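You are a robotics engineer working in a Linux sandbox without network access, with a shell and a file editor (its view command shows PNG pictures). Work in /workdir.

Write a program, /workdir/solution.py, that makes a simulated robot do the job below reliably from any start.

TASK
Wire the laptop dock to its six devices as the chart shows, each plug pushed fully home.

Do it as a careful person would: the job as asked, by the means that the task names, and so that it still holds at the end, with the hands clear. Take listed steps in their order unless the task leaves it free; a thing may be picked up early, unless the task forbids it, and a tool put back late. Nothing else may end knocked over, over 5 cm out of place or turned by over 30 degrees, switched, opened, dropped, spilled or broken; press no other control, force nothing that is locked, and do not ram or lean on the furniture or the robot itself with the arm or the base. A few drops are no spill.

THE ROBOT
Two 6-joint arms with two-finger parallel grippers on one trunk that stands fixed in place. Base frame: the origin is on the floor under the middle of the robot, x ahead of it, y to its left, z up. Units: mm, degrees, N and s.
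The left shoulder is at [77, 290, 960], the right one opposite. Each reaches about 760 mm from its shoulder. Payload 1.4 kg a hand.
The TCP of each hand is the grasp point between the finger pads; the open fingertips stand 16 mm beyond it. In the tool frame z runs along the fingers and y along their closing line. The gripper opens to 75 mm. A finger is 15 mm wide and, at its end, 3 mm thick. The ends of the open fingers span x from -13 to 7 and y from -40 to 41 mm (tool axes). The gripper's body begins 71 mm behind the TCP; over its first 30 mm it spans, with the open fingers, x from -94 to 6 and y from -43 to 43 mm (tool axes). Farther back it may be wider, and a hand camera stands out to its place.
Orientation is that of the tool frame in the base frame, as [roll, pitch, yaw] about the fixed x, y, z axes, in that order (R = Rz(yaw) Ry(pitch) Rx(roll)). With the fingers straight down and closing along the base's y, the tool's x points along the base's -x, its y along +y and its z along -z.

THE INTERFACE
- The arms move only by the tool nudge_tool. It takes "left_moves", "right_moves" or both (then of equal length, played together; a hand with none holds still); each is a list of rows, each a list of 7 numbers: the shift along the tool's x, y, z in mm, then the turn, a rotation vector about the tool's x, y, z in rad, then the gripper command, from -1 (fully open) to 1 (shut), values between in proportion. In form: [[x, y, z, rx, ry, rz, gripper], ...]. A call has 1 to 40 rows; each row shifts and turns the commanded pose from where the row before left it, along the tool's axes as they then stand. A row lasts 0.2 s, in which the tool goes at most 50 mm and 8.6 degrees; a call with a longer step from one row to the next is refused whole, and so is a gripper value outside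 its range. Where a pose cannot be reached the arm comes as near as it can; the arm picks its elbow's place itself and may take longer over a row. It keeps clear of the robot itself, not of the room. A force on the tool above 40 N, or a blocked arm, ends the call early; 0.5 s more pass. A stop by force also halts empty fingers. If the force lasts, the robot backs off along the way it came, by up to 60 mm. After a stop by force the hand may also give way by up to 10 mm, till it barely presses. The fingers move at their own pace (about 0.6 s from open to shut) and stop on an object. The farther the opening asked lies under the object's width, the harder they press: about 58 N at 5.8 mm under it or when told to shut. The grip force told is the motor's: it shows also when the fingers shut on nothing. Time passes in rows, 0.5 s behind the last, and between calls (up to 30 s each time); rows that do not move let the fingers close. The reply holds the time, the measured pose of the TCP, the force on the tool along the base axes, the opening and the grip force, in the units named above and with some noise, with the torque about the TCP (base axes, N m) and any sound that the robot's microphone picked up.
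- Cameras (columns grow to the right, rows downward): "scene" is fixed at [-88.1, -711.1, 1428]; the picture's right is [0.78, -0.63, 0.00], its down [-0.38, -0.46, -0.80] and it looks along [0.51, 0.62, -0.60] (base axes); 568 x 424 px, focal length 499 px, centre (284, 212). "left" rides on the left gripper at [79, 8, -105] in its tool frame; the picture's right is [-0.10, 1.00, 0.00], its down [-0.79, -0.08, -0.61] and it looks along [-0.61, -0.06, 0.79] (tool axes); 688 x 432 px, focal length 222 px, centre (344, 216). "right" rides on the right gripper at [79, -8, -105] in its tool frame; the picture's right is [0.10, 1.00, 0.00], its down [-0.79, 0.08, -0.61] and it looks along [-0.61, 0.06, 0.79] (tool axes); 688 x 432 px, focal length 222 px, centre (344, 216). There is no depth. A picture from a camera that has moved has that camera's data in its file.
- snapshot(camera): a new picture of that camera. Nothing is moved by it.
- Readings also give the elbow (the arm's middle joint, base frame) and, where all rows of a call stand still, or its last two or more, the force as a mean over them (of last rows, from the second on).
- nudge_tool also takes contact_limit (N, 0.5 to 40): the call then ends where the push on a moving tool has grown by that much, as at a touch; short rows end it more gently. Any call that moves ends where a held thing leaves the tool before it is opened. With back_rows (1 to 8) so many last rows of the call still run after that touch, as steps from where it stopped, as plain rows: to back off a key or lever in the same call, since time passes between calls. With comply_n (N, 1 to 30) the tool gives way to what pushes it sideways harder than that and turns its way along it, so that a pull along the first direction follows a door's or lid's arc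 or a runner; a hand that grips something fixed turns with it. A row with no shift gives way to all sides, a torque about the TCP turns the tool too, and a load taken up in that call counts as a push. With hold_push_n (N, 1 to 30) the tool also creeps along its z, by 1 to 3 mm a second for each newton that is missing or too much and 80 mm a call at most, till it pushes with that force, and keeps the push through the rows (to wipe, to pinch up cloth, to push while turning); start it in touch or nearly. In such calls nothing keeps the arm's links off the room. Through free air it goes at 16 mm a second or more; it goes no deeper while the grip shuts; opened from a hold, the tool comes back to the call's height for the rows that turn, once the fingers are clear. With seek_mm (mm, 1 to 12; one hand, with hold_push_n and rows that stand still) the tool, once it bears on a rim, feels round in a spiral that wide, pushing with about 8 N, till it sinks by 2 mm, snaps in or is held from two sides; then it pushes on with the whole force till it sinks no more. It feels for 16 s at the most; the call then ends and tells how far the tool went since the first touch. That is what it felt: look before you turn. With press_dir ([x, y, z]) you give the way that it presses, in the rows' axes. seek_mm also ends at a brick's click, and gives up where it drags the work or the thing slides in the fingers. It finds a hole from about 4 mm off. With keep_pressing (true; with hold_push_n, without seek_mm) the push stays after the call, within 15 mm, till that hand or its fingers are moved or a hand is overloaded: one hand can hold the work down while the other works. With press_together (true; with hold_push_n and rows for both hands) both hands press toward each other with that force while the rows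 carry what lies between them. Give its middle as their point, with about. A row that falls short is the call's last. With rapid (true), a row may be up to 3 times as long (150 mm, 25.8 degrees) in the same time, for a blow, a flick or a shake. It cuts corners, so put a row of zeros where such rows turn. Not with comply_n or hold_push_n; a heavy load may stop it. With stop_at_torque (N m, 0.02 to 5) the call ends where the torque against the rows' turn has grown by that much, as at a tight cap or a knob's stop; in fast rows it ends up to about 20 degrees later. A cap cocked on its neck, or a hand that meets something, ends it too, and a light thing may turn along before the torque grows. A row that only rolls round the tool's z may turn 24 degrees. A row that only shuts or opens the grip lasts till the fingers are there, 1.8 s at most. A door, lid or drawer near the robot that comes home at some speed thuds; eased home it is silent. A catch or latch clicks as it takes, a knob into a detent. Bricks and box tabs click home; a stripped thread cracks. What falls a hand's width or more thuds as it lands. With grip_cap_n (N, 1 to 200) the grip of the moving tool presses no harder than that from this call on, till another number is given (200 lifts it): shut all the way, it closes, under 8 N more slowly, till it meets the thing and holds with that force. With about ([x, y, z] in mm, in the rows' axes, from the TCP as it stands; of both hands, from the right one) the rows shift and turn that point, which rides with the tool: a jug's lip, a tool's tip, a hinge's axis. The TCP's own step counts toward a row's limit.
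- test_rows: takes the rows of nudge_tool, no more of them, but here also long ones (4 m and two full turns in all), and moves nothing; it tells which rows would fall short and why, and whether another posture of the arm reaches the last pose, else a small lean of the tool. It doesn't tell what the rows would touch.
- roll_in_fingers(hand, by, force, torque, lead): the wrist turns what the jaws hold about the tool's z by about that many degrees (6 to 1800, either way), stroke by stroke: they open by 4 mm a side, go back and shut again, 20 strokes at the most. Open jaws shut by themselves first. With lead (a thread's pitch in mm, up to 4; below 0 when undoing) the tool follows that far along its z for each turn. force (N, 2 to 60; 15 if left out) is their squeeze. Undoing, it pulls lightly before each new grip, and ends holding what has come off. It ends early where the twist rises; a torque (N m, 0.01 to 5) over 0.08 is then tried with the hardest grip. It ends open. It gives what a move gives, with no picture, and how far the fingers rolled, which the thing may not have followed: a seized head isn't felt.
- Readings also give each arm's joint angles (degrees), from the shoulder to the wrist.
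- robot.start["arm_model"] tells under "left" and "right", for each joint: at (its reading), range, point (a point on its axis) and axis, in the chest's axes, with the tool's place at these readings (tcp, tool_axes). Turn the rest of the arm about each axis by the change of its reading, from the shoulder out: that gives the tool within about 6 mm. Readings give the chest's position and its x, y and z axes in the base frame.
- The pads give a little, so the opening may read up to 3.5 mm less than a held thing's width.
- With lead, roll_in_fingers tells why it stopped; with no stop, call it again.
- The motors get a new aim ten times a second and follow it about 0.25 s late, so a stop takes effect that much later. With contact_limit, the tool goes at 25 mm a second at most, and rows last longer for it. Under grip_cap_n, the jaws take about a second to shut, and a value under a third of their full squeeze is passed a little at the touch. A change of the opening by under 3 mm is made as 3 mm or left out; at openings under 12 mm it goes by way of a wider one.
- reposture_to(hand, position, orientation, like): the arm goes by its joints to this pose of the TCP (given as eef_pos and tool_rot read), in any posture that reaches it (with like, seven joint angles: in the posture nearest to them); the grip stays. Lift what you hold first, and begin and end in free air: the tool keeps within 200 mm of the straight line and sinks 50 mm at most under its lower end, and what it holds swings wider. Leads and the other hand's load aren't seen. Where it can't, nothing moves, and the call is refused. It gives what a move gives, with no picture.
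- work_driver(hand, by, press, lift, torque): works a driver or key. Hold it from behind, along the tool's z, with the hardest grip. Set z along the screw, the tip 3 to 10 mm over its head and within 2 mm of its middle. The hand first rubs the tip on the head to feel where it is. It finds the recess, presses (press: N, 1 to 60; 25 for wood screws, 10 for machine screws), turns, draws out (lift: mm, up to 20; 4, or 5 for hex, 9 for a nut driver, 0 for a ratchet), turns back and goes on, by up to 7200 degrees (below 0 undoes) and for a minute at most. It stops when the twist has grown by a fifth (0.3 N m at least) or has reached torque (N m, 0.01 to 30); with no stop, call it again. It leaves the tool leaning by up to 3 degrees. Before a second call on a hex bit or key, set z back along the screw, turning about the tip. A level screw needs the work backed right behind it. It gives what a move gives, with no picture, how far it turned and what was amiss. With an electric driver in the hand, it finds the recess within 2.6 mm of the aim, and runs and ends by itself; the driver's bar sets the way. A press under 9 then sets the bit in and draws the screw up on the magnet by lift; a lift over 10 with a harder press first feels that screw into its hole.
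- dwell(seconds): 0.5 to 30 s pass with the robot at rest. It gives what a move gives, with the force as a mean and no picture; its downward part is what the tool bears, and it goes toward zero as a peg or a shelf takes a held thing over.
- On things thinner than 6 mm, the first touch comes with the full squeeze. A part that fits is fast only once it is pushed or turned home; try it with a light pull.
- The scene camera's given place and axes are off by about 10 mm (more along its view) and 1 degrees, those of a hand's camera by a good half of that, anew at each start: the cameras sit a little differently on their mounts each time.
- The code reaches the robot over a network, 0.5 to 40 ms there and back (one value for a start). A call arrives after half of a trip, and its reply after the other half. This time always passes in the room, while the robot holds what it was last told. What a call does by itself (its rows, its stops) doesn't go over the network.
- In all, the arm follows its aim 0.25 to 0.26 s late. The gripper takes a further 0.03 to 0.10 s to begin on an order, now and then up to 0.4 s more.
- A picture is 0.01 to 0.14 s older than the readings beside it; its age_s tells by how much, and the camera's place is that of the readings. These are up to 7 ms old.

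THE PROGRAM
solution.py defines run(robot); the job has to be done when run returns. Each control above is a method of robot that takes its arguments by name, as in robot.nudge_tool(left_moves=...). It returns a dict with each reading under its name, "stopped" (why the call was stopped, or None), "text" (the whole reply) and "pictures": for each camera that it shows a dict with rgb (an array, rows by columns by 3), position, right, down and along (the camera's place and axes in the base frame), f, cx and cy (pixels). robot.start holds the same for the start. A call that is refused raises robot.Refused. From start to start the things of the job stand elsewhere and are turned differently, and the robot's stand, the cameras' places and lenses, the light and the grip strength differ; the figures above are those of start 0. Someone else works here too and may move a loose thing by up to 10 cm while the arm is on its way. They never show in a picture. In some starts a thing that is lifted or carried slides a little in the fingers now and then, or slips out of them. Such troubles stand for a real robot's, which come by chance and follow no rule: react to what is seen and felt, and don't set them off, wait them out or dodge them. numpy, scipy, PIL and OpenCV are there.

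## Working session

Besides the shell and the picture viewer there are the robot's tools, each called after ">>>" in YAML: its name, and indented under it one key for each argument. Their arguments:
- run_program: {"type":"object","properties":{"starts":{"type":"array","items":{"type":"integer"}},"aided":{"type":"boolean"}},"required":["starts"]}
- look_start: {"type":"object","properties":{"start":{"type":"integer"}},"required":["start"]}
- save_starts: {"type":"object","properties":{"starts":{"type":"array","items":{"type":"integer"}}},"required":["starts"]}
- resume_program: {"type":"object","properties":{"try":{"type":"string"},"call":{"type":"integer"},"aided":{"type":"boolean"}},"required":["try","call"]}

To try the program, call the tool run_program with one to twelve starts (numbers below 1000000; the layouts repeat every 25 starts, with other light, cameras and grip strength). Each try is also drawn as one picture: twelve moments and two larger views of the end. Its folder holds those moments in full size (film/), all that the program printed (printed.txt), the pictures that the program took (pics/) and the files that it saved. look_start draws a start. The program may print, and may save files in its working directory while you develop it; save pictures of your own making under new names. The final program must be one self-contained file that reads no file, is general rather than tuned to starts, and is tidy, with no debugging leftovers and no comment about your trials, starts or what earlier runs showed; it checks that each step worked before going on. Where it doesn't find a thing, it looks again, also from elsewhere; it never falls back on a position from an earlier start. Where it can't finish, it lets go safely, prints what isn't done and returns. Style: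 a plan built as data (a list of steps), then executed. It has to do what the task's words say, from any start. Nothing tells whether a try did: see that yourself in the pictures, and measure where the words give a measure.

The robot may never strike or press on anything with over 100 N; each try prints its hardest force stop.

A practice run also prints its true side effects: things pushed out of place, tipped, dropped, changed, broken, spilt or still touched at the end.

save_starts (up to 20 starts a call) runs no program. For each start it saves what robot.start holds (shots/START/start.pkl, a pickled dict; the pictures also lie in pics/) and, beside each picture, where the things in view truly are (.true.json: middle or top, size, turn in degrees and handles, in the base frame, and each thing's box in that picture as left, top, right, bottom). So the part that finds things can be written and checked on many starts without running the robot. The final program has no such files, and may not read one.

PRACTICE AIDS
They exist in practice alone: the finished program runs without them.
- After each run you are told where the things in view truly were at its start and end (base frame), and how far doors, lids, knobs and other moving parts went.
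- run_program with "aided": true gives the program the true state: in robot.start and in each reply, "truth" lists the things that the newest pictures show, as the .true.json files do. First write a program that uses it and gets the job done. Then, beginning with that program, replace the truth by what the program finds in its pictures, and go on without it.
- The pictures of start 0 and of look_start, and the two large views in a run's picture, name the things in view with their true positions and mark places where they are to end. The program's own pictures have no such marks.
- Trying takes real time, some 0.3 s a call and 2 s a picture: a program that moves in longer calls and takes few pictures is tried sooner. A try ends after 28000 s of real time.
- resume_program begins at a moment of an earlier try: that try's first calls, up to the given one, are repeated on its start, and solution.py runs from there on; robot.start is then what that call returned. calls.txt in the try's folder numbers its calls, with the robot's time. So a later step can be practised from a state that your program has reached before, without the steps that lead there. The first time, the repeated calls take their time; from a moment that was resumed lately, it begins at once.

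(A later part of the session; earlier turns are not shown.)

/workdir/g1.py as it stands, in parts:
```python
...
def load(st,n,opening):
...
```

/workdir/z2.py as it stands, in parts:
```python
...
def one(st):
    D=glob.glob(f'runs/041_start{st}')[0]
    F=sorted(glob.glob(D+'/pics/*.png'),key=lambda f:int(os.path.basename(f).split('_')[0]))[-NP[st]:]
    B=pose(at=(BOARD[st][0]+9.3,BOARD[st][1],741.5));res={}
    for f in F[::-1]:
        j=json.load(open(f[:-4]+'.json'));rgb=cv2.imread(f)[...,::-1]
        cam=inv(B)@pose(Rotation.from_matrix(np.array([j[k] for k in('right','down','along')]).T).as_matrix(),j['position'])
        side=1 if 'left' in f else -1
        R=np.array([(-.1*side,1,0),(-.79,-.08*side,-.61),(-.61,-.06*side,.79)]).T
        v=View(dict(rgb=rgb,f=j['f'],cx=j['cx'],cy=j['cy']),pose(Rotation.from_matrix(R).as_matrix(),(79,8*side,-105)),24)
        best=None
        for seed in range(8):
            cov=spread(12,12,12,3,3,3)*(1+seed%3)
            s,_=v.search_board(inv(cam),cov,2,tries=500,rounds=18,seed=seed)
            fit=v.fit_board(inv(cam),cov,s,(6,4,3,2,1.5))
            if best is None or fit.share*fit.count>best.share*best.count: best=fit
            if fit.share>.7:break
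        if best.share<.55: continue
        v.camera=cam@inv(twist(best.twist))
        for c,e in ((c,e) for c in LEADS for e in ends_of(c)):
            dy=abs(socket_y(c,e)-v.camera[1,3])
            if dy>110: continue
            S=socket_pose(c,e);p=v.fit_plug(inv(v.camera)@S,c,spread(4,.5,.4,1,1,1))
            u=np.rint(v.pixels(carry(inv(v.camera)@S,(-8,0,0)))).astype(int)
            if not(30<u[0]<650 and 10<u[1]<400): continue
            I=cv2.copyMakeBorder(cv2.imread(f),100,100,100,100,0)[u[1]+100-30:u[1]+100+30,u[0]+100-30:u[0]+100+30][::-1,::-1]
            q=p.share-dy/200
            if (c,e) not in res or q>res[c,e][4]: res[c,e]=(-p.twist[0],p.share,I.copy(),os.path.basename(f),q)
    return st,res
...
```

>>> run_program:
  starts: [300,318,323,301,306,311,312,314,316,317,319,324]

```text
start 300: the program ran to its end; ended at 955 s after 690 calls; force stops 1, the hardest at 40 N; side effects: none; picture: runs/053_start300/film.png
truly, at the start (base frame, mm): black lead middle [385.0, 78.0, 743.0]; black plug middle [402.0, 264.0, 745.0], turned -5.0 degrees; black plug middle [367.0, -107.0, 745.0], turned 175.0 degrees; yellow lead middle [457.0, -241.0, 744.0]; yellow plug middle [511.0, -61.0, 746.0], turned -17.0 degrees; yellow plug middle [403.0, -422.0, 746.0], turned 164.0 degrees; blue lead middle [471.0, 129.0, 743.0]; blue plug middle [477.0, 316.0, 744.0], turned -2.0 degrees; blue plug middle [464.0, -58.0, 744.0], turned 178.0 degrees; white lead middle [498.0, -359.0, 743.0]; white plug middle [528.0, -175.0, 744.0], turned -9.0 degrees; white plug middle [469.0, -544.0, 744.0], turned 171.0 degrees; red lead middle [464.0, 212.0, 747.0]; red plug middle [499.0, 394.0, 745.0], turned -9.0 degrees; red plug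 middle [440.0, 27.0, 745.0], turned 171.0 degrees; green lead middle [436.0, -305.0, 743.0]
truly, at the end (base frame, mm): black lead middle [465.0, 157.0, 763.0]; black plug middle [546.0, 275.0, 771.0], turned -90.0 degrees; black plug middle [546.0, 32.0, 771.0], turned -90.0 degrees; yellow lead middle [459.0, 96.0, 755.0]; yellow plug middle [549.0, 192.0, 771.0], turned -90.0 degrees; yellow plug middle [549.0, -12.0, 771.0], turned -91.0 degrees; blue lead middle [453.0, 36.0, 756.0]; blue plug middle [547.0, 105.0, 771.0], turned -90.0 degrees; blue plug middle [547.0, -58.0, 771.0], turned -90.0 degrees; white lead middle [459.0, -164.0, 754.0]; white plug middle [546.0, -102.0, 771.0], turned -92.0 degrees; white plug middle [546.0, -265.0, 771.0], turned -90.0 degrees; red lead middle [464.0, -232.0, 758.0]; red plug middle [546.0, -148.0, 771.0], turned -90.0 degrees; red plug middle [546.0, -350.0, 771.0], turned -91.0 degrees; green lead middle [479.0, -299.0, 760.0]

start 318: the program ran to its end; ended at 1659 s after 1223 calls; force stops 0; side effects: none; picture: runs/053_start318/film.png
truly, at the start (base frame, mm): black lead middle [387.0, 195.0, 743.0]; black plug middle [335.0, 373.0, 745.0], turned 16.0 degrees; black plug middle [438.0, 16.0, 745.0], turned -164.0 degrees; yellow lead middle [377.0, -353.0, 744.0]; yellow plug middle [432.0, -173.0, 746.0], turned -22.0 degrees; yellow plug middle [334.0, -537.0, 746.0], turned 167.0 degrees; blue lead middle [246.0, 14.0, 743.0]; blue plug middle [244.0, 201.0, 744.0], turned 1.0 degrees; blue plug middle [248.0, -173.0, 744.0], turned -179.0 degrees; white lead middle [389.0, -266.0, 744.0]; white plug middle [448.0, -89.0, 744.0], turned -14.0 degrees; white plug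 middle [303.0, -430.0, 744.0], turned 146.0 degrees; red lead middle [308.0, 74.0, 743.0]; red plug middle [307.0, 260.0, 745.0], turned 0.0 degrees; red plug middle [309.0, -112.0, 745.0], turned -180.0 degrees; green lead middle [328.0, -378.0, 743.0]
truly, at the end (base frame, mm): black lead middle [368.0, 109.0, 755.0]; black plug middle [446.0, 225.0, 771.0], turned -89.0 degrees; black plug middle [446.0, -17.0, 770.0], turned -91.0 degrees; yellow lead middle [365.0, 54.0, 755.0]; yellow plug middle [449.0, 141.0, 771.0], turned -89.0 degrees; yellow plug middle [449.0, -63.0, 771.0], turned -90.0 degrees; blue lead middle [352.0, -15.0, 760.0]; blue plug middle [447.0, 55.0, 771.0], turned -90.0 degrees; blue plug middle [447.0, -108.0, 771.0], turned -89.0 degrees; white lead middle [396.0, -187.0, 770.0]; white plug middle [446.0, -153.0, 771.0], turned -87.0 degrees; white plug middle [446.0, -315.0, 772.0], turned -90.0 degrees; red lead middle [358.0, -291.0, 755.0]; red plug middle [446.0, -198.0, 771.0], turned -90.0 degrees; red plug middle [446.0, -400.0, 771.0], turned -90.0 degrees; green lead middle [370.0, -361.0, 756.0]

start 323: the program ran to its end; ended at 998 s after 725 calls; force stops 0; side effects: none; picture: runs/053_start323/film.png
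truly, at the start (base frame, mm): black lead middle [482.0, 153.0, 743.0]; black plug middle [486.0, 339.0, 745.0], turned 4.0 degrees; black plug middle [511.0, -33.0, 745.0], turned -176.0 degrees; yellow lead middle [468.0, -415.0, 743.0]; yellow plug middle [430.0, -230.0, 746.0], turned 12.0 degrees; yellow plug middle [506.0, -601.0, 746.0], turned -168.0 degrees; blue lead middle [516.0, -72.0, 743.0]; blue plug middle [509.0, 115.0, 744.0], turned 2.0 degrees; blue plug middle [523.0, -259.0, 744.0], turned -178.0 degrees; white lead middle [521.0, -319.0, 743.0]; white plug middle [512.0, -132.0, 744.0], turned 3.0 degrees; white plug middle [531.0, -506.0, 744.0], turned -177.0 degrees; red lead middle [384.0, 16.0, 743.0]; red plug middle [411.0, 201.0, 745.0], turned -8.0 degrees; red plug middle [358.0, -168.0, 745.0], turned 172.0 degrees; green lead middle [378.0, -464.0, 743.0]
truly, at the end (base frame, mm): black lead middle [465.0, 52.0, 757.0]; black plug middle [546.0, 174.0, 771.0], turned -89.0 degrees; black plug middle [546.0, -68.0, 771.0], turned -90.0 degrees; yellow lead middle [458.0, -5.0, 757.0]; yellow plug middle [549.0, 92.0, 771.0], turned -90.0 degrees; yellow plug middle [549.0, -113.0, 771.0], turned -90.0 degrees; blue lead middle [497.0, -79.0, 751.0]; blue plug middle [547.0, 5.0, 771.0], turned -91.0 degrees; blue plug middle [547.0, -158.0, 771.0], turned -89.0 degrees; white lead middle [485.0, -244.0, 756.0]; white plug middle [546.0, -202.0, 771.0], turned -93.0 degrees; white plug middle [547.0, -365.0, 771.0], turned -90.0 degrees; red lead middle [457.0, -341.0, 758.0]; red plug middle [546.0, -248.0, 772.0], turned -89.0 degrees; red plug middle [546.0, -450.0, 771.0], turned -91.0 degrees; green lead middle [468.0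, -410.0, 757.0]

start 301: the program ran to its end; ended at 892 s after 685 calls; force stops 0; side effects: none; picture: runs/053_start301/film.png
truly, at the start (base frame, mm): black lead middle [439.0, 255.0, 743.0]; black plug middle [380.0, 431.0, 745.0], turned 18.0 degrees; black plug middle [497.0, 78.0, 745.0], turned -162.0 degrees; yellow lead middle [379.0, -366.0, 743.0]; yellow plug middle [379.0, -177.0, 746.0], turned 0.0 degrees; yellow plug middle [379.0, -556.0, 746.0], turned -180.0 degrees; blue lead middle [431.0, 110.0, 743.0]; blue plug middle [431.0, 297.0, 745.0], turned 0.0 degrees; blue plug middle [430.0, -77.0, 744.0], turned 180.0 degrees; white lead middle [420.0, -338.0, 743.0]; white plug middle [419.0, -151.0, 744.0], turned 0.0 degrees; white plug middle [421.0, -525.0, 744.0], turned -180.0 degrees; red lead middle [329.0, 136.0, 743.0]; red plug middle [348.0, 321.0, 745.0], turned -6.0 degrees; red plug middle [310.0, -49.0, 745.0], turned 174.0 degrees; green lead middle [334.0, -335.0, 743.0]
truly, at the end (base frame, mm): black lead middle [419.0, 158.0, 754.0]; black plug middle [496.0, 275.0, 771.0], turned -90.0 degrees; black plug middle [496.0, 32.0, 771.0], turned -90.0 degrees; yellow lead middle [408.0, 94.0, 755.0]; yellow plug middle [498.0, 192.0, 771.0], turned -89.0 degrees; yellow plug middle [499.0, -13.0, 771.0], turned -90.0 degrees; blue lead middle [402.0, 33.0, 755.0]; blue plug middle [497.0, 105.0, 771.0], turned -90.0 degrees; blue plug middle [495.0, -58.0, 771.0], turned -88.0 degrees; white lead middle [406.0, -179.0, 755.0]; white plug middle [496.0, -102.0, 771.0], turned -92.0 degrees; white plug middle [497.0, -265.0, 771.0], turned -90.0 degrees; red lead middle [407.0, -242.0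, 756.0]; red plug middle [496.0, -148.0, 770.0], turned -89.0 degrees; red plug middle [496.0, -350.0, 771.0], turned -91.0 degrees; green lead middle [418.0, -309.0, 757.0]

start 306: the program ran to its end; ended at 1130 s after 838 calls; force stops 1, the hardest at 40 N; side effects: none; picture: runs/053_start306/film.png
truly, at the start (base frame, mm): black lead middle [418.0, 172.0, 748.0]; black plug middle [438.0, 356.0, 746.0], turned -5.0 degrees; black plug middle [406.0, -15.0, 745.0], turned 176.0 degrees; yellow lead middle [481.0, -270.0, 743.0]; yellow plug middle [490.0, -81.0, 746.0], turned -3.0 degrees; yellow plug middle [472.0, -460.0, 746.0], turned 177.0 degrees; blue lead middle [448.0, 114.0, 743.0]; blue plug middle [439.0, 302.0, 744.0], turned 3.0 degrees; blue plug middle [454.0, -72.0, 744.0], turned -178.0 degrees; white lead middle [447.0, -377.0, 743.0]; white plug middle [439.0, -190.0, 744.0], turned 3.0 degrees; white plug middle [459.0, -563.0, 744.0], turned -176.0 degrees; red lead middle [396.0, 57.0, 743.0]; red plug middle [462.0, 230.0, 746.0], turned -22.0 degrees; red plug middle [333.0, -117.0, 745.0], turned 160.0 degrees; green lead middle [347.0, -331.0, 743.0]
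truly, at the end (base frame, mm): black lead middle [416.0, 101.0, 761.0]; black plug middle [496.0, 224.0, 771.0], turned -89.0 degrees; black plug middle [496.0, -18.0, 771.0], turned -90.0 degrees; yellow lead middle [409.0, 46.0, 755.0]; yellow plug middle [499.0, 142.0, 771.0], turned -89.0 degrees; yellow plug middle [499.0, -62.0, 771.0], turned -91.0 degrees; blue lead middle [406.0, -9.0, 756.0]; blue plug middle [497.0, 55.0, 771.0], turned -90.0 degrees; blue plug middle [497.0, -108.0, 771.0], turned -90.0 degrees; white lead middle [402.0, -230.0, 756.0]; white plug middle [497.0, -152.0, 771.0], turned -90.0 degrees; white plug middle [496.0, -316.0, 770.0], turned -89.0 degrees; red lead middle [414.0, -284.0, 757.0]; red plug middle [496.0, -198.0, 771.0], turned -90.0 degrees; red plug middle [495.0, -400.0, 771.0], turned -92.0 degrees; green lead middle [417.0, -360.0, 761.0]

start 311: the program ran to its end; ended at 1055 s after 790 calls; force stops 0; side effects: none; picture: runs/053_start311/film.png
truly, at the start (base frame, mm): black lead middle [273.0, 229.0, 743.0]; black plug middle [295.0, 414.0, 745.0], turned -7.0 degrees; black plug middle [250.0, 44.0, 745.0], turned 173.0 degrees; yellow lead middle [366.0, -207.0, 744.0]; yellow plug middle [393.0, -22.0, 746.0], turned -7.0 degrees; yellow plug middle [334.0, -391.0, 746.0], turned 167.0 degrees; blue lead middle [418.0, 289.0, 743.0]; blue plug middle [442.0, 475.0, 744.0], turned -7.0 degrees; blue plug middle [395.0, 104.0, 744.0], turned 173.0 degrees; white lead middle [391.0, -150.0, 743.0]; white plug middle [426.0, 34.0, 744.0], turned -10.0 degrees; white plug middle [376.0, -337.0, 744.0], turned -178.0 degrees; red lead middle [336.0, 299.0, 743.0]; red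 plug middle [317.0, 484.0, 745.0], turned 6.0 degrees; red plug middle [356.0, 114.0, 745.0], turned -174.0 degrees; green lead middle [339.0, -228.0, 743.0]
truly, at the end (base frame, mm): black lead middle [366.0, 257.0, 762.0]; black plug middle [445.0, 375.0, 771.0], turned -90.0 degrees; black plug middle [446.0, 132.0, 771.0], turned -90.0 degrees; yellow lead middle [380.0, 155.0, 758.0]; yellow plug middle [449.0, 291.0, 771.0], turned -88.0 degrees; yellow plug middle [449.0, 87.0, 771.0], turned -88.0 degrees; blue lead middle [363.0, 124.0, 759.0]; blue plug middle [447.0, 204.0, 771.0], turned -89.0 degrees; blue plug middle [446.0, 42.0, 771.0], turned -87.0 degrees; white lead middle [355.0, -85.0, 755.0]; white plug middle [446.0, -2.0, 771.0], turned -91.0 degrees; white plug middle [447.0, -165.0, 771.0], turned -90.0 degrees; red lead middle [418.0, -116.0, 785.0]; red plug middle [446.0, -48.0, 771.0], turned 90.0 degrees; red plug middle [445.0, -249.0, 771.0], turned -95.0 degrees; green lead middle [368.0, -208.0, 761.0]

start 312: the program ran to its end; ended at 825 s after 612 calls; force stops 0; side effects: none; picture: runs/053_start312/film.png
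truly, at the start (base frame, mm): black lead middle [333.0, 272.0, 743.0]; black plug middle [353.0, 457.0, 745.0], turned -6.0 degrees; black plug middle [314.0, 87.0, 745.0], turned 174.0 degrees; yellow lead middle [402.0, -192.0, 744.0]; yellow plug middle [431.0, -8.0, 746.0], turned -12.0 degrees; yellow plug middle [354.0, -369.0, 746.0], turned 157.0 degrees; blue lead middle [418.0, 243.0, 746.0]; blue plug middle [421.0, 429.0, 744.0], turned -1.0 degrees; blue plug middle [417.0, 55.0, 744.0], turned 179.0 degrees; white lead middle [377.0, -264.0, 743.0]; white plug middle [382.0, -81.0, 744.0], turned -11.0 degrees; white plug middle [392.0, -449.0, 744.0], turned -179.0 degrees; red lead middle [402.0, 173.0, 743.0]; red plug middle [421.0, 358.0, 745.0], turned -6.0 degrees; red plug middle [382.0, -12.0, 745.0], turned 174.0 degrees; green lead middle [283.0, -120.0, 743.0]
truly, at the end (base frame, mm): black lead middle [365.0, 206.0, 763.0]; black plug middle [446.0, 325.0, 771.0], turned -90.0 degrees; black plug middle [446.0, 82.0, 771.0], turned -90.0 degrees; yellow lead middle [360.0, 145.0, 754.0]; yellow plug middle [449.0, 242.0, 771.0], turned -90.0 degrees; yellow plug middle [449.0, 37.0, 771.0], turned -90.0 degrees; blue lead middle [363.0, 101.0, 758.0]; blue plug middle [447.0, 155.0, 771.0], turned -91.0 degrees; blue plug middle [447.0, -7.0, 770.0], turned -92.0 degrees; white lead middle [352.0, -126.0, 755.0]; white plug middle [446.0, -53.0, 771.0], turned -92.0 degrees; white plug middle [446.0, -215.0, 770.0], turned -90.0 degrees; red lead middle [358.0, -190.0, 756.0]; red plug middle [445.0, -98.0, 771.0], turned -89.0 degrees; red plug middle [446.0, -300.0, 771.0], turned -91.0 degrees; green lead middle [367.0, -260.0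, 760.0]

start 314: the program ran to its end; ended at 792 s after 588 calls; force stops 0; side effects: none; picture: runs/053_start314/film.png
truly, at the start (base frame, mm): black lead middle [493.0, 341.0, 744.0]; black plug middle [441.0, 522.0, 745.0], turned 12.0 degrees; black plug middle [520.0, 158.0, 745.0], turned -168.0 degrees; yellow lead middle [440.0, -249.0, 743.0]; yellow plug middle [426.0, -60.0, 746.0], turned 5.0 degrees; yellow plug middle [456.0, -438.0, 746.0], turned -175.0 degrees; blue lead middle [495.0, 220.0, 743.0]; blue plug middle [506.0, 407.0, 744.0], turned -3.0 degrees; blue plug middle [484.0, 34.0, 744.0], turned 177.0 degrees; white lead middle [488.0, -219.0, 743.0]; white plug middle [477.0, -33.0, 744.0], turned 3.0 degrees; white plug middle [499.0, -406.0, 744.0], turned -177.0 degrees; red lead middle [420.0, 235.0, 743.0]; red plug middle [455.0, 418.0, 745.0], turned -11.0 degrees; red plug middle [385.0, 52.0, 745.0], turned 169.0 degrees; green lead middle [360.0, -164.0, 743.0]
truly, at the end (base frame, mm): black lead middle [467.0, 258.0, 756.0]; black plug middle [546.0, 375.0, 771.0], turned -90.0 degrees; black plug middle [546.0, 132.0, 771.0], turned -90.0 degrees; yellow lead middle [459.0, 179.0, 756.0]; yellow plug middle [549.0, 291.0, 771.0], turned -89.0 degrees; yellow plug middle [549.0, 87.0, 771.0], turned -90.0 degrees; blue lead middle [484.0, 160.0, 758.0]; blue plug middle [547.0, 205.0, 771.0], turned -91.0 degrees; blue plug middle [547.0, 42.0, 771.0], turned -91.0 degrees; white lead middle [453.0, -80.0, 754.0]; white plug middle [546.0, -2.0, 771.0], turned -91.0 degrees; white plug middle [547.0, -165.0, 771.0], turned -90.0 degrees; red lead middle [457.0, -140.0, 760.0];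 red plug middle [546.0, -48.0, 771.0], turned -90.0 degrees; red plug middle [546.0, -250.0, 771.0], turned -91.0 degrees; green lead middle [468.0, -209.0, 759.0]

start 316: the program ran to its end; ended at 1246 s after 929 calls; force stops 1, the hardest at 40 N; side effects: none; picture: runs/053_start316/film.png
truly, at the start (base frame, mm): black lead middle [291.0, 257.0, 743.0]; black plug middle [281.0, 443.0, 745.0], turned 3.0 degrees; black plug middle [300.0, 71.0, 745.0], turned -177.0 degrees; yellow lead middle [431.0, -334.0, 743.0]; yellow plug middle [425.0, -145.0, 746.0], turned 2.0 degrees; yellow plug middle [437.0, -524.0, 746.0], turned -178.0 degrees; blue lead middle [401.0, 144.0, 743.0]; blue plug middle [425.0, 329.0, 744.0], turned -5.0 degrees; blue plug middle [391.0, -44.0, 744.0], turned 175.0 degrees; white lead middle [250.0, -176.0, 743.0]; white plug middle [243.0, 11.0, 744.0], turned 2.0 degrees; white plug middle [258.0, -362.0, 744.0], turned -178.0 degrees; red lead middle [408.0, 232.0, 743.0]; red plug middle [395.0, 418.0, 745.0], turned 4.0 degrees; red plug middle [421.0, 47.0, 745.0], turned -176.0 degrees; green lead middle [322.0, -263.0, 743.0]
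truly, at the end (base frame, mm): black lead middle [366.0, 208.0, 760.0]; black plug middle [446.0, 325.0, 771.0], turned -90.0 degrees; black plug middle [446.0, 83.0, 771.0], turned -91.0 degrees; yellow lead middle [364.0, 151.0, 758.0]; yellow plug middle [448.0, 242.0, 771.0], turned -92.0 degrees; yellow plug middle [449.0, 37.0, 771.0], turned -90.0 degrees; blue lead middle [362.0, 92.0, 756.0]; blue plug middle [447.0, 155.0, 771.0], turned -90.0 degrees; blue plug middle [447.0, -7.0, 771.0], turned -91.0 degrees; white lead middle [352.0, -126.0, 758.0]; white plug middle [446.0, -53.0, 771.0], turned -90.0 degrees; white plug middle [446.0, -215.0, 771.0], turned -91.0 degrees; red lead middle [368.0, -174.0, 760.0]; red plug middle [446.0, -98.0, 771.0], turned -90.0 degrees; red plug middle [445.0, -301.0, 771.0], turned -87.0 degrees; green lead middle [368.0, -261.0, 756.0]

start 317: the program ran to its end; ended at 1231 s after 901 calls; force stops 0; side effects: none; picture: runs/053_start317/film.png
truly, at the start (base frame, mm): black lead middle [445.0, 119.0, 743.0]; black plug middle [395.0, 298.0, 745.0], turned 15.0 degrees; black plug middle [494.0, -60.0, 745.0], turned -164.0 degrees; yellow lead middle [462.0, -312.0, 744.0]; yellow plug middle [414.0, -132.0, 746.0], turned 10.0 degrees; yellow plug middle [494.0, -494.0, 746.0], turned -178.0 degrees; blue lead middle [519.0, 68.0, 743.0]; blue plug middle [519.0, 255.0, 744.0], turned 0.0 degrees; blue plug middle [518.0, -119.0, 744.0], turned 180.0 degrees; white lead middle [513.0, -163.0, 743.0]; white plug middle [511.0, 24.0, 744.0], turned 2.0 degrees; white plug middle [515.0, -349.0, 744.0], turned -179.0 degrees; red lead middle [450.0, 230.0, 743.0]; red plug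 middle [455.0, 416.0, 745.0], turned -2.0 degrees; red plug middle [442.0, 44.0, 746.0], turned 176.0 degrees; green lead middle [495.0, -368.0, 744.0]
truly, at the end (base frame, mm): black lead middle [475.0, 204.0, 755.0]; black plug middle [546.0, 324.0, 771.0], turned -87.0 degrees; black plug middle [546.0, 83.0, 771.0], turned -92.0 degrees; yellow lead middle [458.0, 142.0, 755.0]; yellow plug middle [549.0, 242.0, 771.0], turned -90.0 degrees; yellow plug middle [549.0, 37.0, 771.0], turned -90.0 degrees; blue lead middle [480.0, 76.0, 754.0]; blue plug middle [547.0, 155.0, 771.0], turned -91.0 degrees; blue plug middle [546.0, -9.0, 771.0], turned -86.0 degrees; white lead middle [471.0, -100.0, 755.0]; white plug middle [546.0, -51.0, 771.0], turned -98.0 degrees; white plug middle [546.0, -215.0, 771.0], turned -91.0 degrees; red lead middle [455.0, -203.0, 755.0]; red plug middle [546.0, -98.0, 771.0], turned -89.0 degrees; red plug middle [546.0, -301.0, 771.0], turned -89.0 degrees; green lead middle [480.0, -252.0, 756.0]

start 319: the program ran to its end; ended at 1256 s after 909 calls; force stops 0; side effects: none; picture: runs/053_start319/film.png
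truly, at the start (base frame, mm): black lead middle [286.0, 27.0, 743.0]; black plug middle [251.0, 209.0, 745.0], turned 10.0 degrees; black plug middle [325.0, -155.0, 745.0], turned -169.0 degrees; yellow lead middle [382.0, -392.0, 744.0]; yellow plug middle [399.0, -203.0, 746.0], turned -5.0 degrees; yellow plug middle [367.0, -582.0, 746.0], turned 175.0 degrees; blue lead middle [380.0, 95.0, 743.0]; blue plug middle [380.0, 282.0, 744.0], turned 0.0 degrees; blue plug middle [380.0, -92.0, 744.0], turned 180.0 degrees; white lead middle [372.0, -341.0, 744.0]; white plug middle [382.0, -155.0, 744.0], turned -4.0 degrees; white plug middle [359.0, -526.0, 744.0], turned 172.0 degrees; red lead middle [290.0, 98.0, 744.0]; red plug middle [302.0, 284.0, 745.0], turned -2.0 degrees; red plug middle [252.0, -82.0, 746.0], turned 165.0 degrees; green lead middle [328.0, -345.0, 743.0]
truly, at the end (base frame, mm): black lead middle [376.0, 101.0, 761.0]; black plug middle [446.0, 225.0, 771.0], turned -89.0 degrees; black plug middle [446.0, -17.0, 771.0], turned -92.0 degrees; yellow lead middle [409.0, 7.0, 804.0]; yellow plug middle [449.0, 141.0, 771.0], turned -88.0 degrees; yellow plug middle [449.0, -62.0, 771.0], turned 90.0 degrees; blue lead middle [365.0, -48.0, 755.0]; blue plug middle [447.0, 55.0, 771.0], turned -89.0 degrees; blue plug middle [446.0, -107.0, 771.0], turned -92.0 degrees; white lead middle [365.0, -203.0, 754.0]; white plug middle [446.0, -152.0, 771.0], turned -93.0 degrees; white plug middle [446.0, -315.0, 771.0], turned -91.0 degrees; red lead middle [357.0, -287.0, 758.0]; red plug middle [446.0, -198.0, 771.0], turned -90.0 degrees; red plug middle [445.0, -400.0, 771.0], turned -92.0 degrees; green lead middle [370.0,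 -363.0, 757.0]

start 324: the program ran to its end; ended at 1139 s after 829 calls; force stops 0; side effects: none; picture: runs/053_start324/film.png
truly, at the start (base frame, mm): black lead middle [322.0, 92.0, 743.0]; black plug middle [304.0, 278.0, 745.0], turned 5.0 degrees; black plug middle [339.0, -93.0, 745.0], turned -175.0 degrees; yellow lead middle [407.0, -362.0, 743.0]; yellow plug middle [404.0, -172.0, 746.0], turned 1.0 degrees; yellow plug middle [410.0, -551.0, 746.0], turned -179.0 degrees; blue lead middle [424.0, 48.0, 743.0]; blue plug middle [416.0, 235.0, 744.0], turned 8.0 degrees; blue plug middle [465.0, -136.0, 744.0], turned -172.0 degrees; white lead middle [469.0, -370.0, 743.0]; white plug middle [495.0, -185.0, 744.0], turned -8.0 degrees; white plug middle [443.0, -554.0, 744.0], turned 172.0 degrees; red lead middle [424.0, 152.0, 743.0]; red plug middle [391.0, 335.0, 745.0], turned 10.0 degrees; red plug middle [457.0, -31.0, 745.0], turned -170.0 degrees; green lead middle [336.0, -338.0, 743.0]
truly, at the end (base frame, mm): black lead middle [415.0, 107.0, 763.0]; black plug middle [496.0, 225.0, 772.0], turned -90.0 degrees; black plug middle [496.0, -18.0, 771.0], turned -91.0 degrees; yellow lead middle [407.0, 39.0, 756.0]; yellow plug middle [499.0, 142.0, 771.0], turned -91.0 degrees; yellow plug middle [499.0, -63.0, 771.0], turned -90.0 degrees; blue lead middle [402.0, -36.0, 754.0]; blue plug middle [497.0, 55.0, 771.0], turned -88.0 degrees; blue plug middle [496.0, -108.0, 771.0], turned -88.0 degrees; white lead middle [407.0, -236.0, 755.0]; white plug middle [497.0, -153.0, 771.0], turned -90.0 degrees; white plug middle [497.0, -315.0, 771.0], turned -89.0 degrees; red lead middle [417.0, -274.0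, 761.0]; red plug middle [496.0, -198.0, 771.0], turned -89.0 degrees; red plug middle [495.0, -400.0, 771.0], turned -90.0 degrees; green lead middle [418.0, -359.0, 759.0]
```

```bash
cd /workdir; cmp solution.py final_053.py && echo same; for d in runs/053_*; do echo "$d: [$(cat $d/printed.txt)]"; done; ls runs/053_start311/film; python3 - <<'E'
import cv2,glob,os,numpy as np
ims=[]
for st in (311,319):
    F=sorted(glob.glob(f'runs/053_start{st}/pics/*.png'),key=lambda f:int(os.path.basename(f).split('_')[0]))[-16:]
    print(st,[os.path.basename(f) for f in F])
    row=[cv2.resize(cv2.imread(f)[::-1,::-1][130:330,200:500],None,fx=1,fy=1) for f in F[-12:]]
    for I,f in zip(row,F[-12:]): cv2.putText(I,'%d %s'%(st,os.path.basename(f)[:-4]),(3,13),0,.45,(0,255,255))
    ims+=row
cv2.imwrite('v/a.png',np.vstack([np.hstack(ims[i:i+4]) for i in range(0,24,4)]))
E
```

```text
same
runs/053_start300: []
runs/053_start301: []
runs/053_start306: []
runs/053_start311: []
runs/053_start312: []
runs/053_start314: []
runs/053_start316: []
runs/053_start317: []
runs/053_start318: []
runs/053_start319: []
runs/053_start323: []
runs/053_start324: []
00_0s.png
01_35s.png
02_84s.png
03_118s.png
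04_168s.png
05_259s.png
06_361s.png
07_552s.png
08_648s.png
09_759s.png
10_936s.png
11_1055s.png
311 ['790_left.png', '803_left.png', '808_right.png', '811_right.png', '814_right.png', '817_right.png', '820_right.png', '823_right.png', '828_left.png', '832_left.png', '835_left.png', '838_left.png', '841_left.png', '844_left.png', '846_left.png', '848_left.png']
319 ['912_right.png', '914_right.png', '921_right.png', '930_right.png', '934_right.png', '937_right.png', '940_right.png', '943_right.png', '946_right.png', '949_right.png', '952_right.png', '955_right.png', '958_right.png', '963_left.png', '966_left.png', '969_left.png']
```

View /workdir/v/a.png

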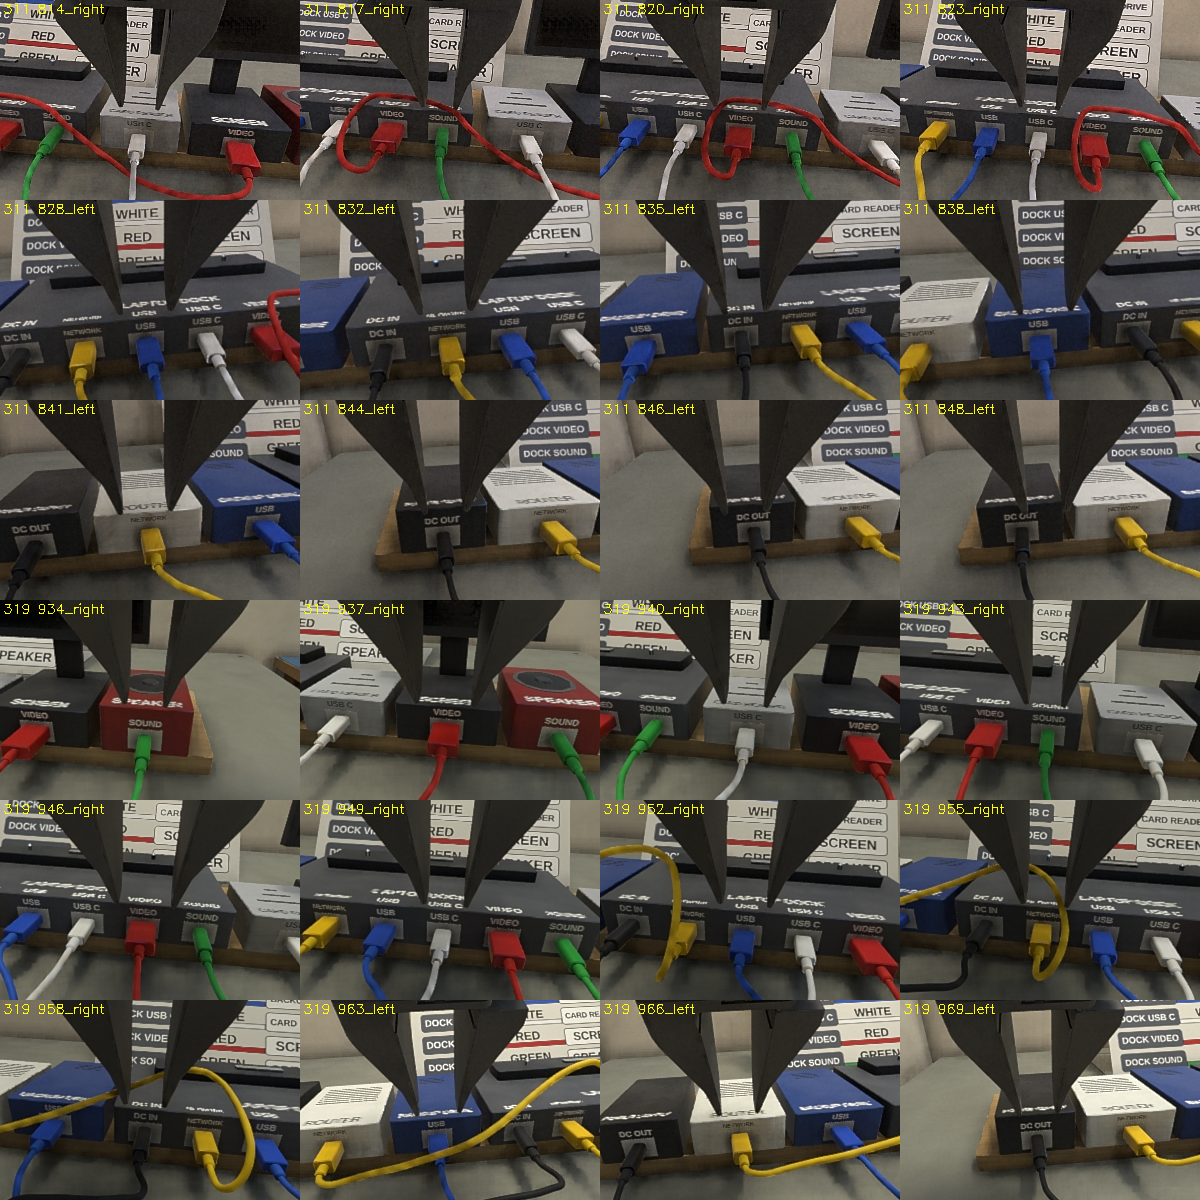

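```bash
cd /workdir; sed -e 's/^BOARD=.*/BOARD={300:(546,-80),318:(446,-130),323:(546,-180),301:(496,-80),306:(496,-130),311:(446,20),312:(446,-30),314:(546,20),316:(446,-30),317:(546,-30),319:(446,-130),324:(496,-130)}/' -e 's/^NP=.*/NP={s:16 for s in BOARD}/' -e 's/041_start/053_start/' -e 's/z2.pkl/z5.pkl/' z2.py > z5.py; OMP_NUM_THREADS=1 OPENBLAS_NUM_THREADS=1 timeout 550 python3 z5.py; cmp solution.py final_053.py && cmp solution.py runs/053_start324/solution.py && echo "solution.py is the one that ran"; grep -nE "open\(|pickle|log\(|# dev" solution.py
```

```text
     bla/powe bla/dock yel/rout yel/dock blu/back blu/dock whi/dock whi/card red/dock red/scre gre/dock gre/spea
300       -0.2      0.0      0.6      0.6     -0.2      0.3      0.1     -0.2     -0.2     -0.0      0.2     -0.3
318       -0.4      0.5      0.6      0.6        -      0.3      0.2     -0.7      0.5      0.1      0.1      1.0
323        0.0      0.2      0.5      0.1      0.2     -0.2     -0.2     -0.6     -0.6      0.1      0.3      0.1
301        0.0     -0.2      1.4      0.8      0.0      1.6      0.3        -      0.7     -0.1      0.3      0.3
306        0.2      0.0      0.3      0.7     -0.0      0.3     -0.0      0.1     -0.0      1.1      0.9      0.2
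311        0.9     -0.5      0.8      0.3        -      0.3      0.3     -0.3     -0.4        -     -0.0        -
312        0.2      0.3      0.9      0.6      0.5      0.5      0.4      0.3     -0.2        -      0.6        -
314       -0.2     -0.2      0.2      0.5      0.4      0.2      0.2     -0.4     -0.2        -      0.3        -
316        0.5      0.1      1.3      1.1      0.2      0.5      1.2     -0.4     -0.1        -      0.4        -
317        0.3     -0.2      0.4      0.5     -0.2     -0.2      0.6        -     -0.4        -     -0.1        -
319       -0.0      0.1      0.3      0.1      0.2      0.6      0.4        -     -0.5     -0.0      0.4      0.3
324       -0.5      0.0      0.8      0.5      0.4      0.7      0.1     -0.3     -0.1      1.1      0.0      0.1
solution.py is the one that ran
454:            total = total + self.tints(np.log(view.sample(pixels) + 8), free) * weight[..., None]
```

View /workdir/v/ends.png

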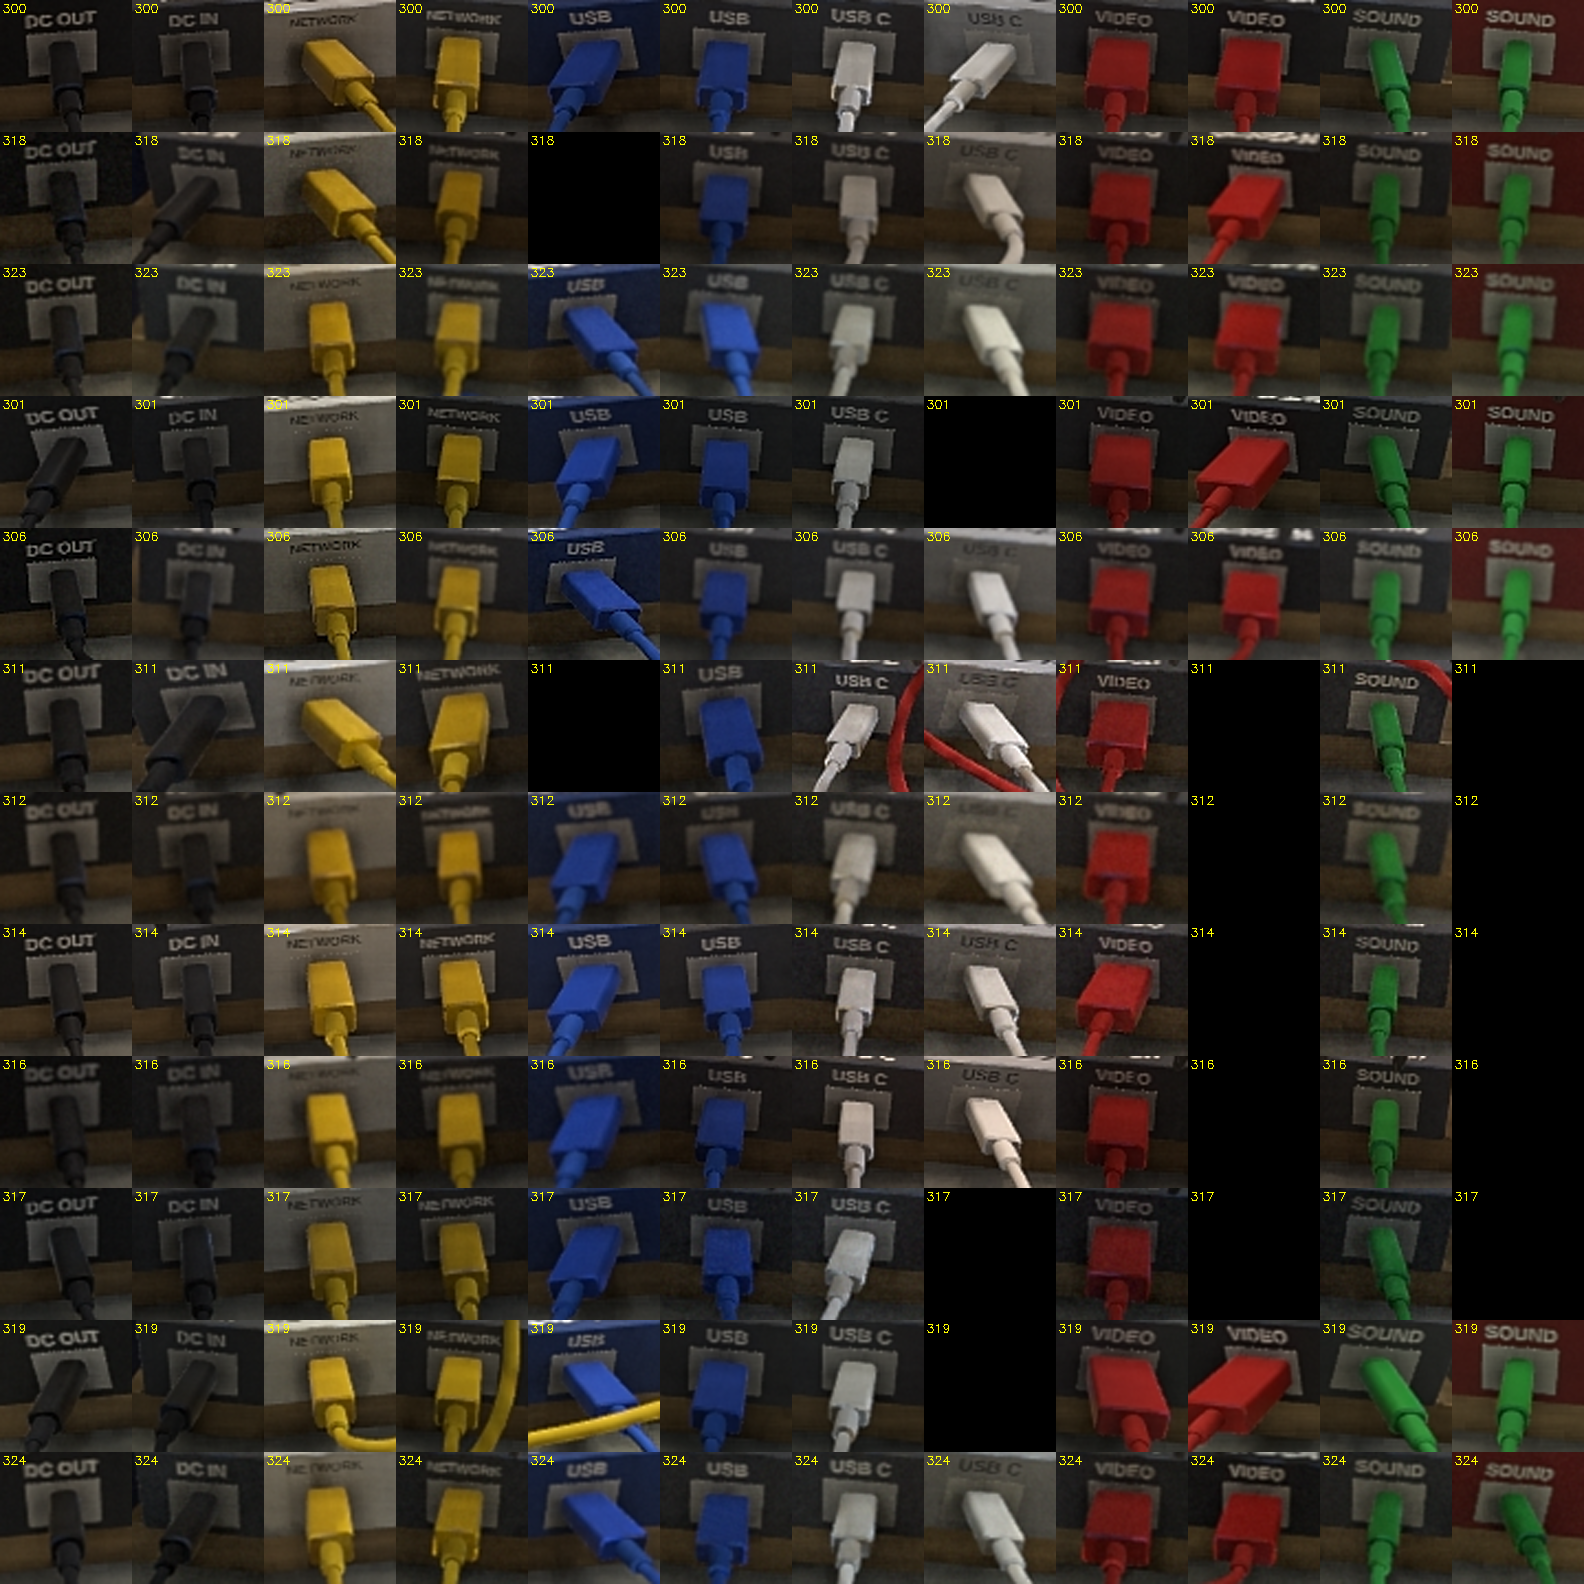

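```bash
cd /workdir; python3 - <<'E'
import cv2,glob,os,json,numpy as np
ims=[]
for st,y0 in ((311,20),(312,-30),(314,20),(316,-30),(317,-30)):
    F=sorted(glob.glob(f'runs/053_start{st}/pics/*right.png'),key=lambda f:int(os.path.basename(f).split('_')[0]))
    f=[f for f in F if (p:=json.load(open(f[:-4]+'.json'))['position'])[2]<920 and abs(p[1]-(y0-360))<40][-1]
    I=cv2.resize(cv2.imread(f)[::-1,::-1][210:330,290:410],None,fx=2.5,fy=2.5,interpolation=cv2.INTER_CUBIC)
    cv2.putText(I,'%d %s of %s'%(st,os.path.basename(f)[:-10],os.path.basename(F[-1])[:-10]),(3,13),0,.45,(0,255,255));ims.append(I)
cv2.imwrite('v/a.png',np.hstack(ims))
E
```

```text
(no output)
```

View /workdir/v/a.png

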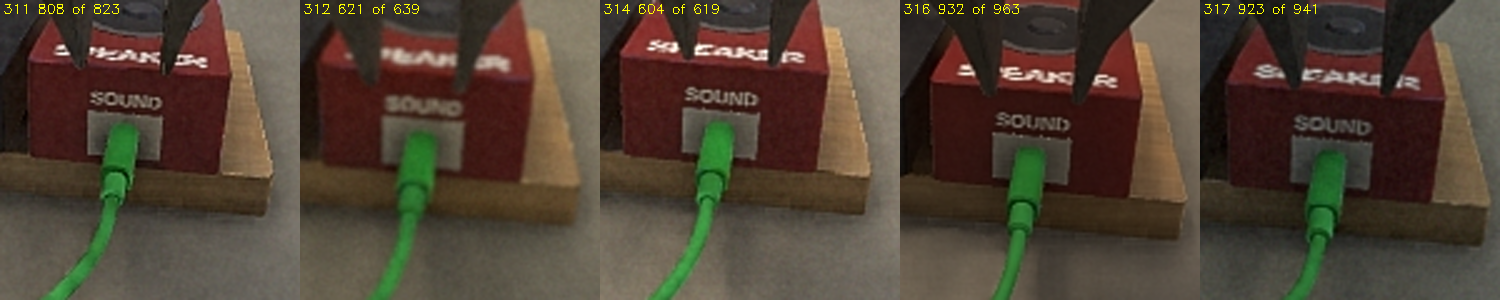

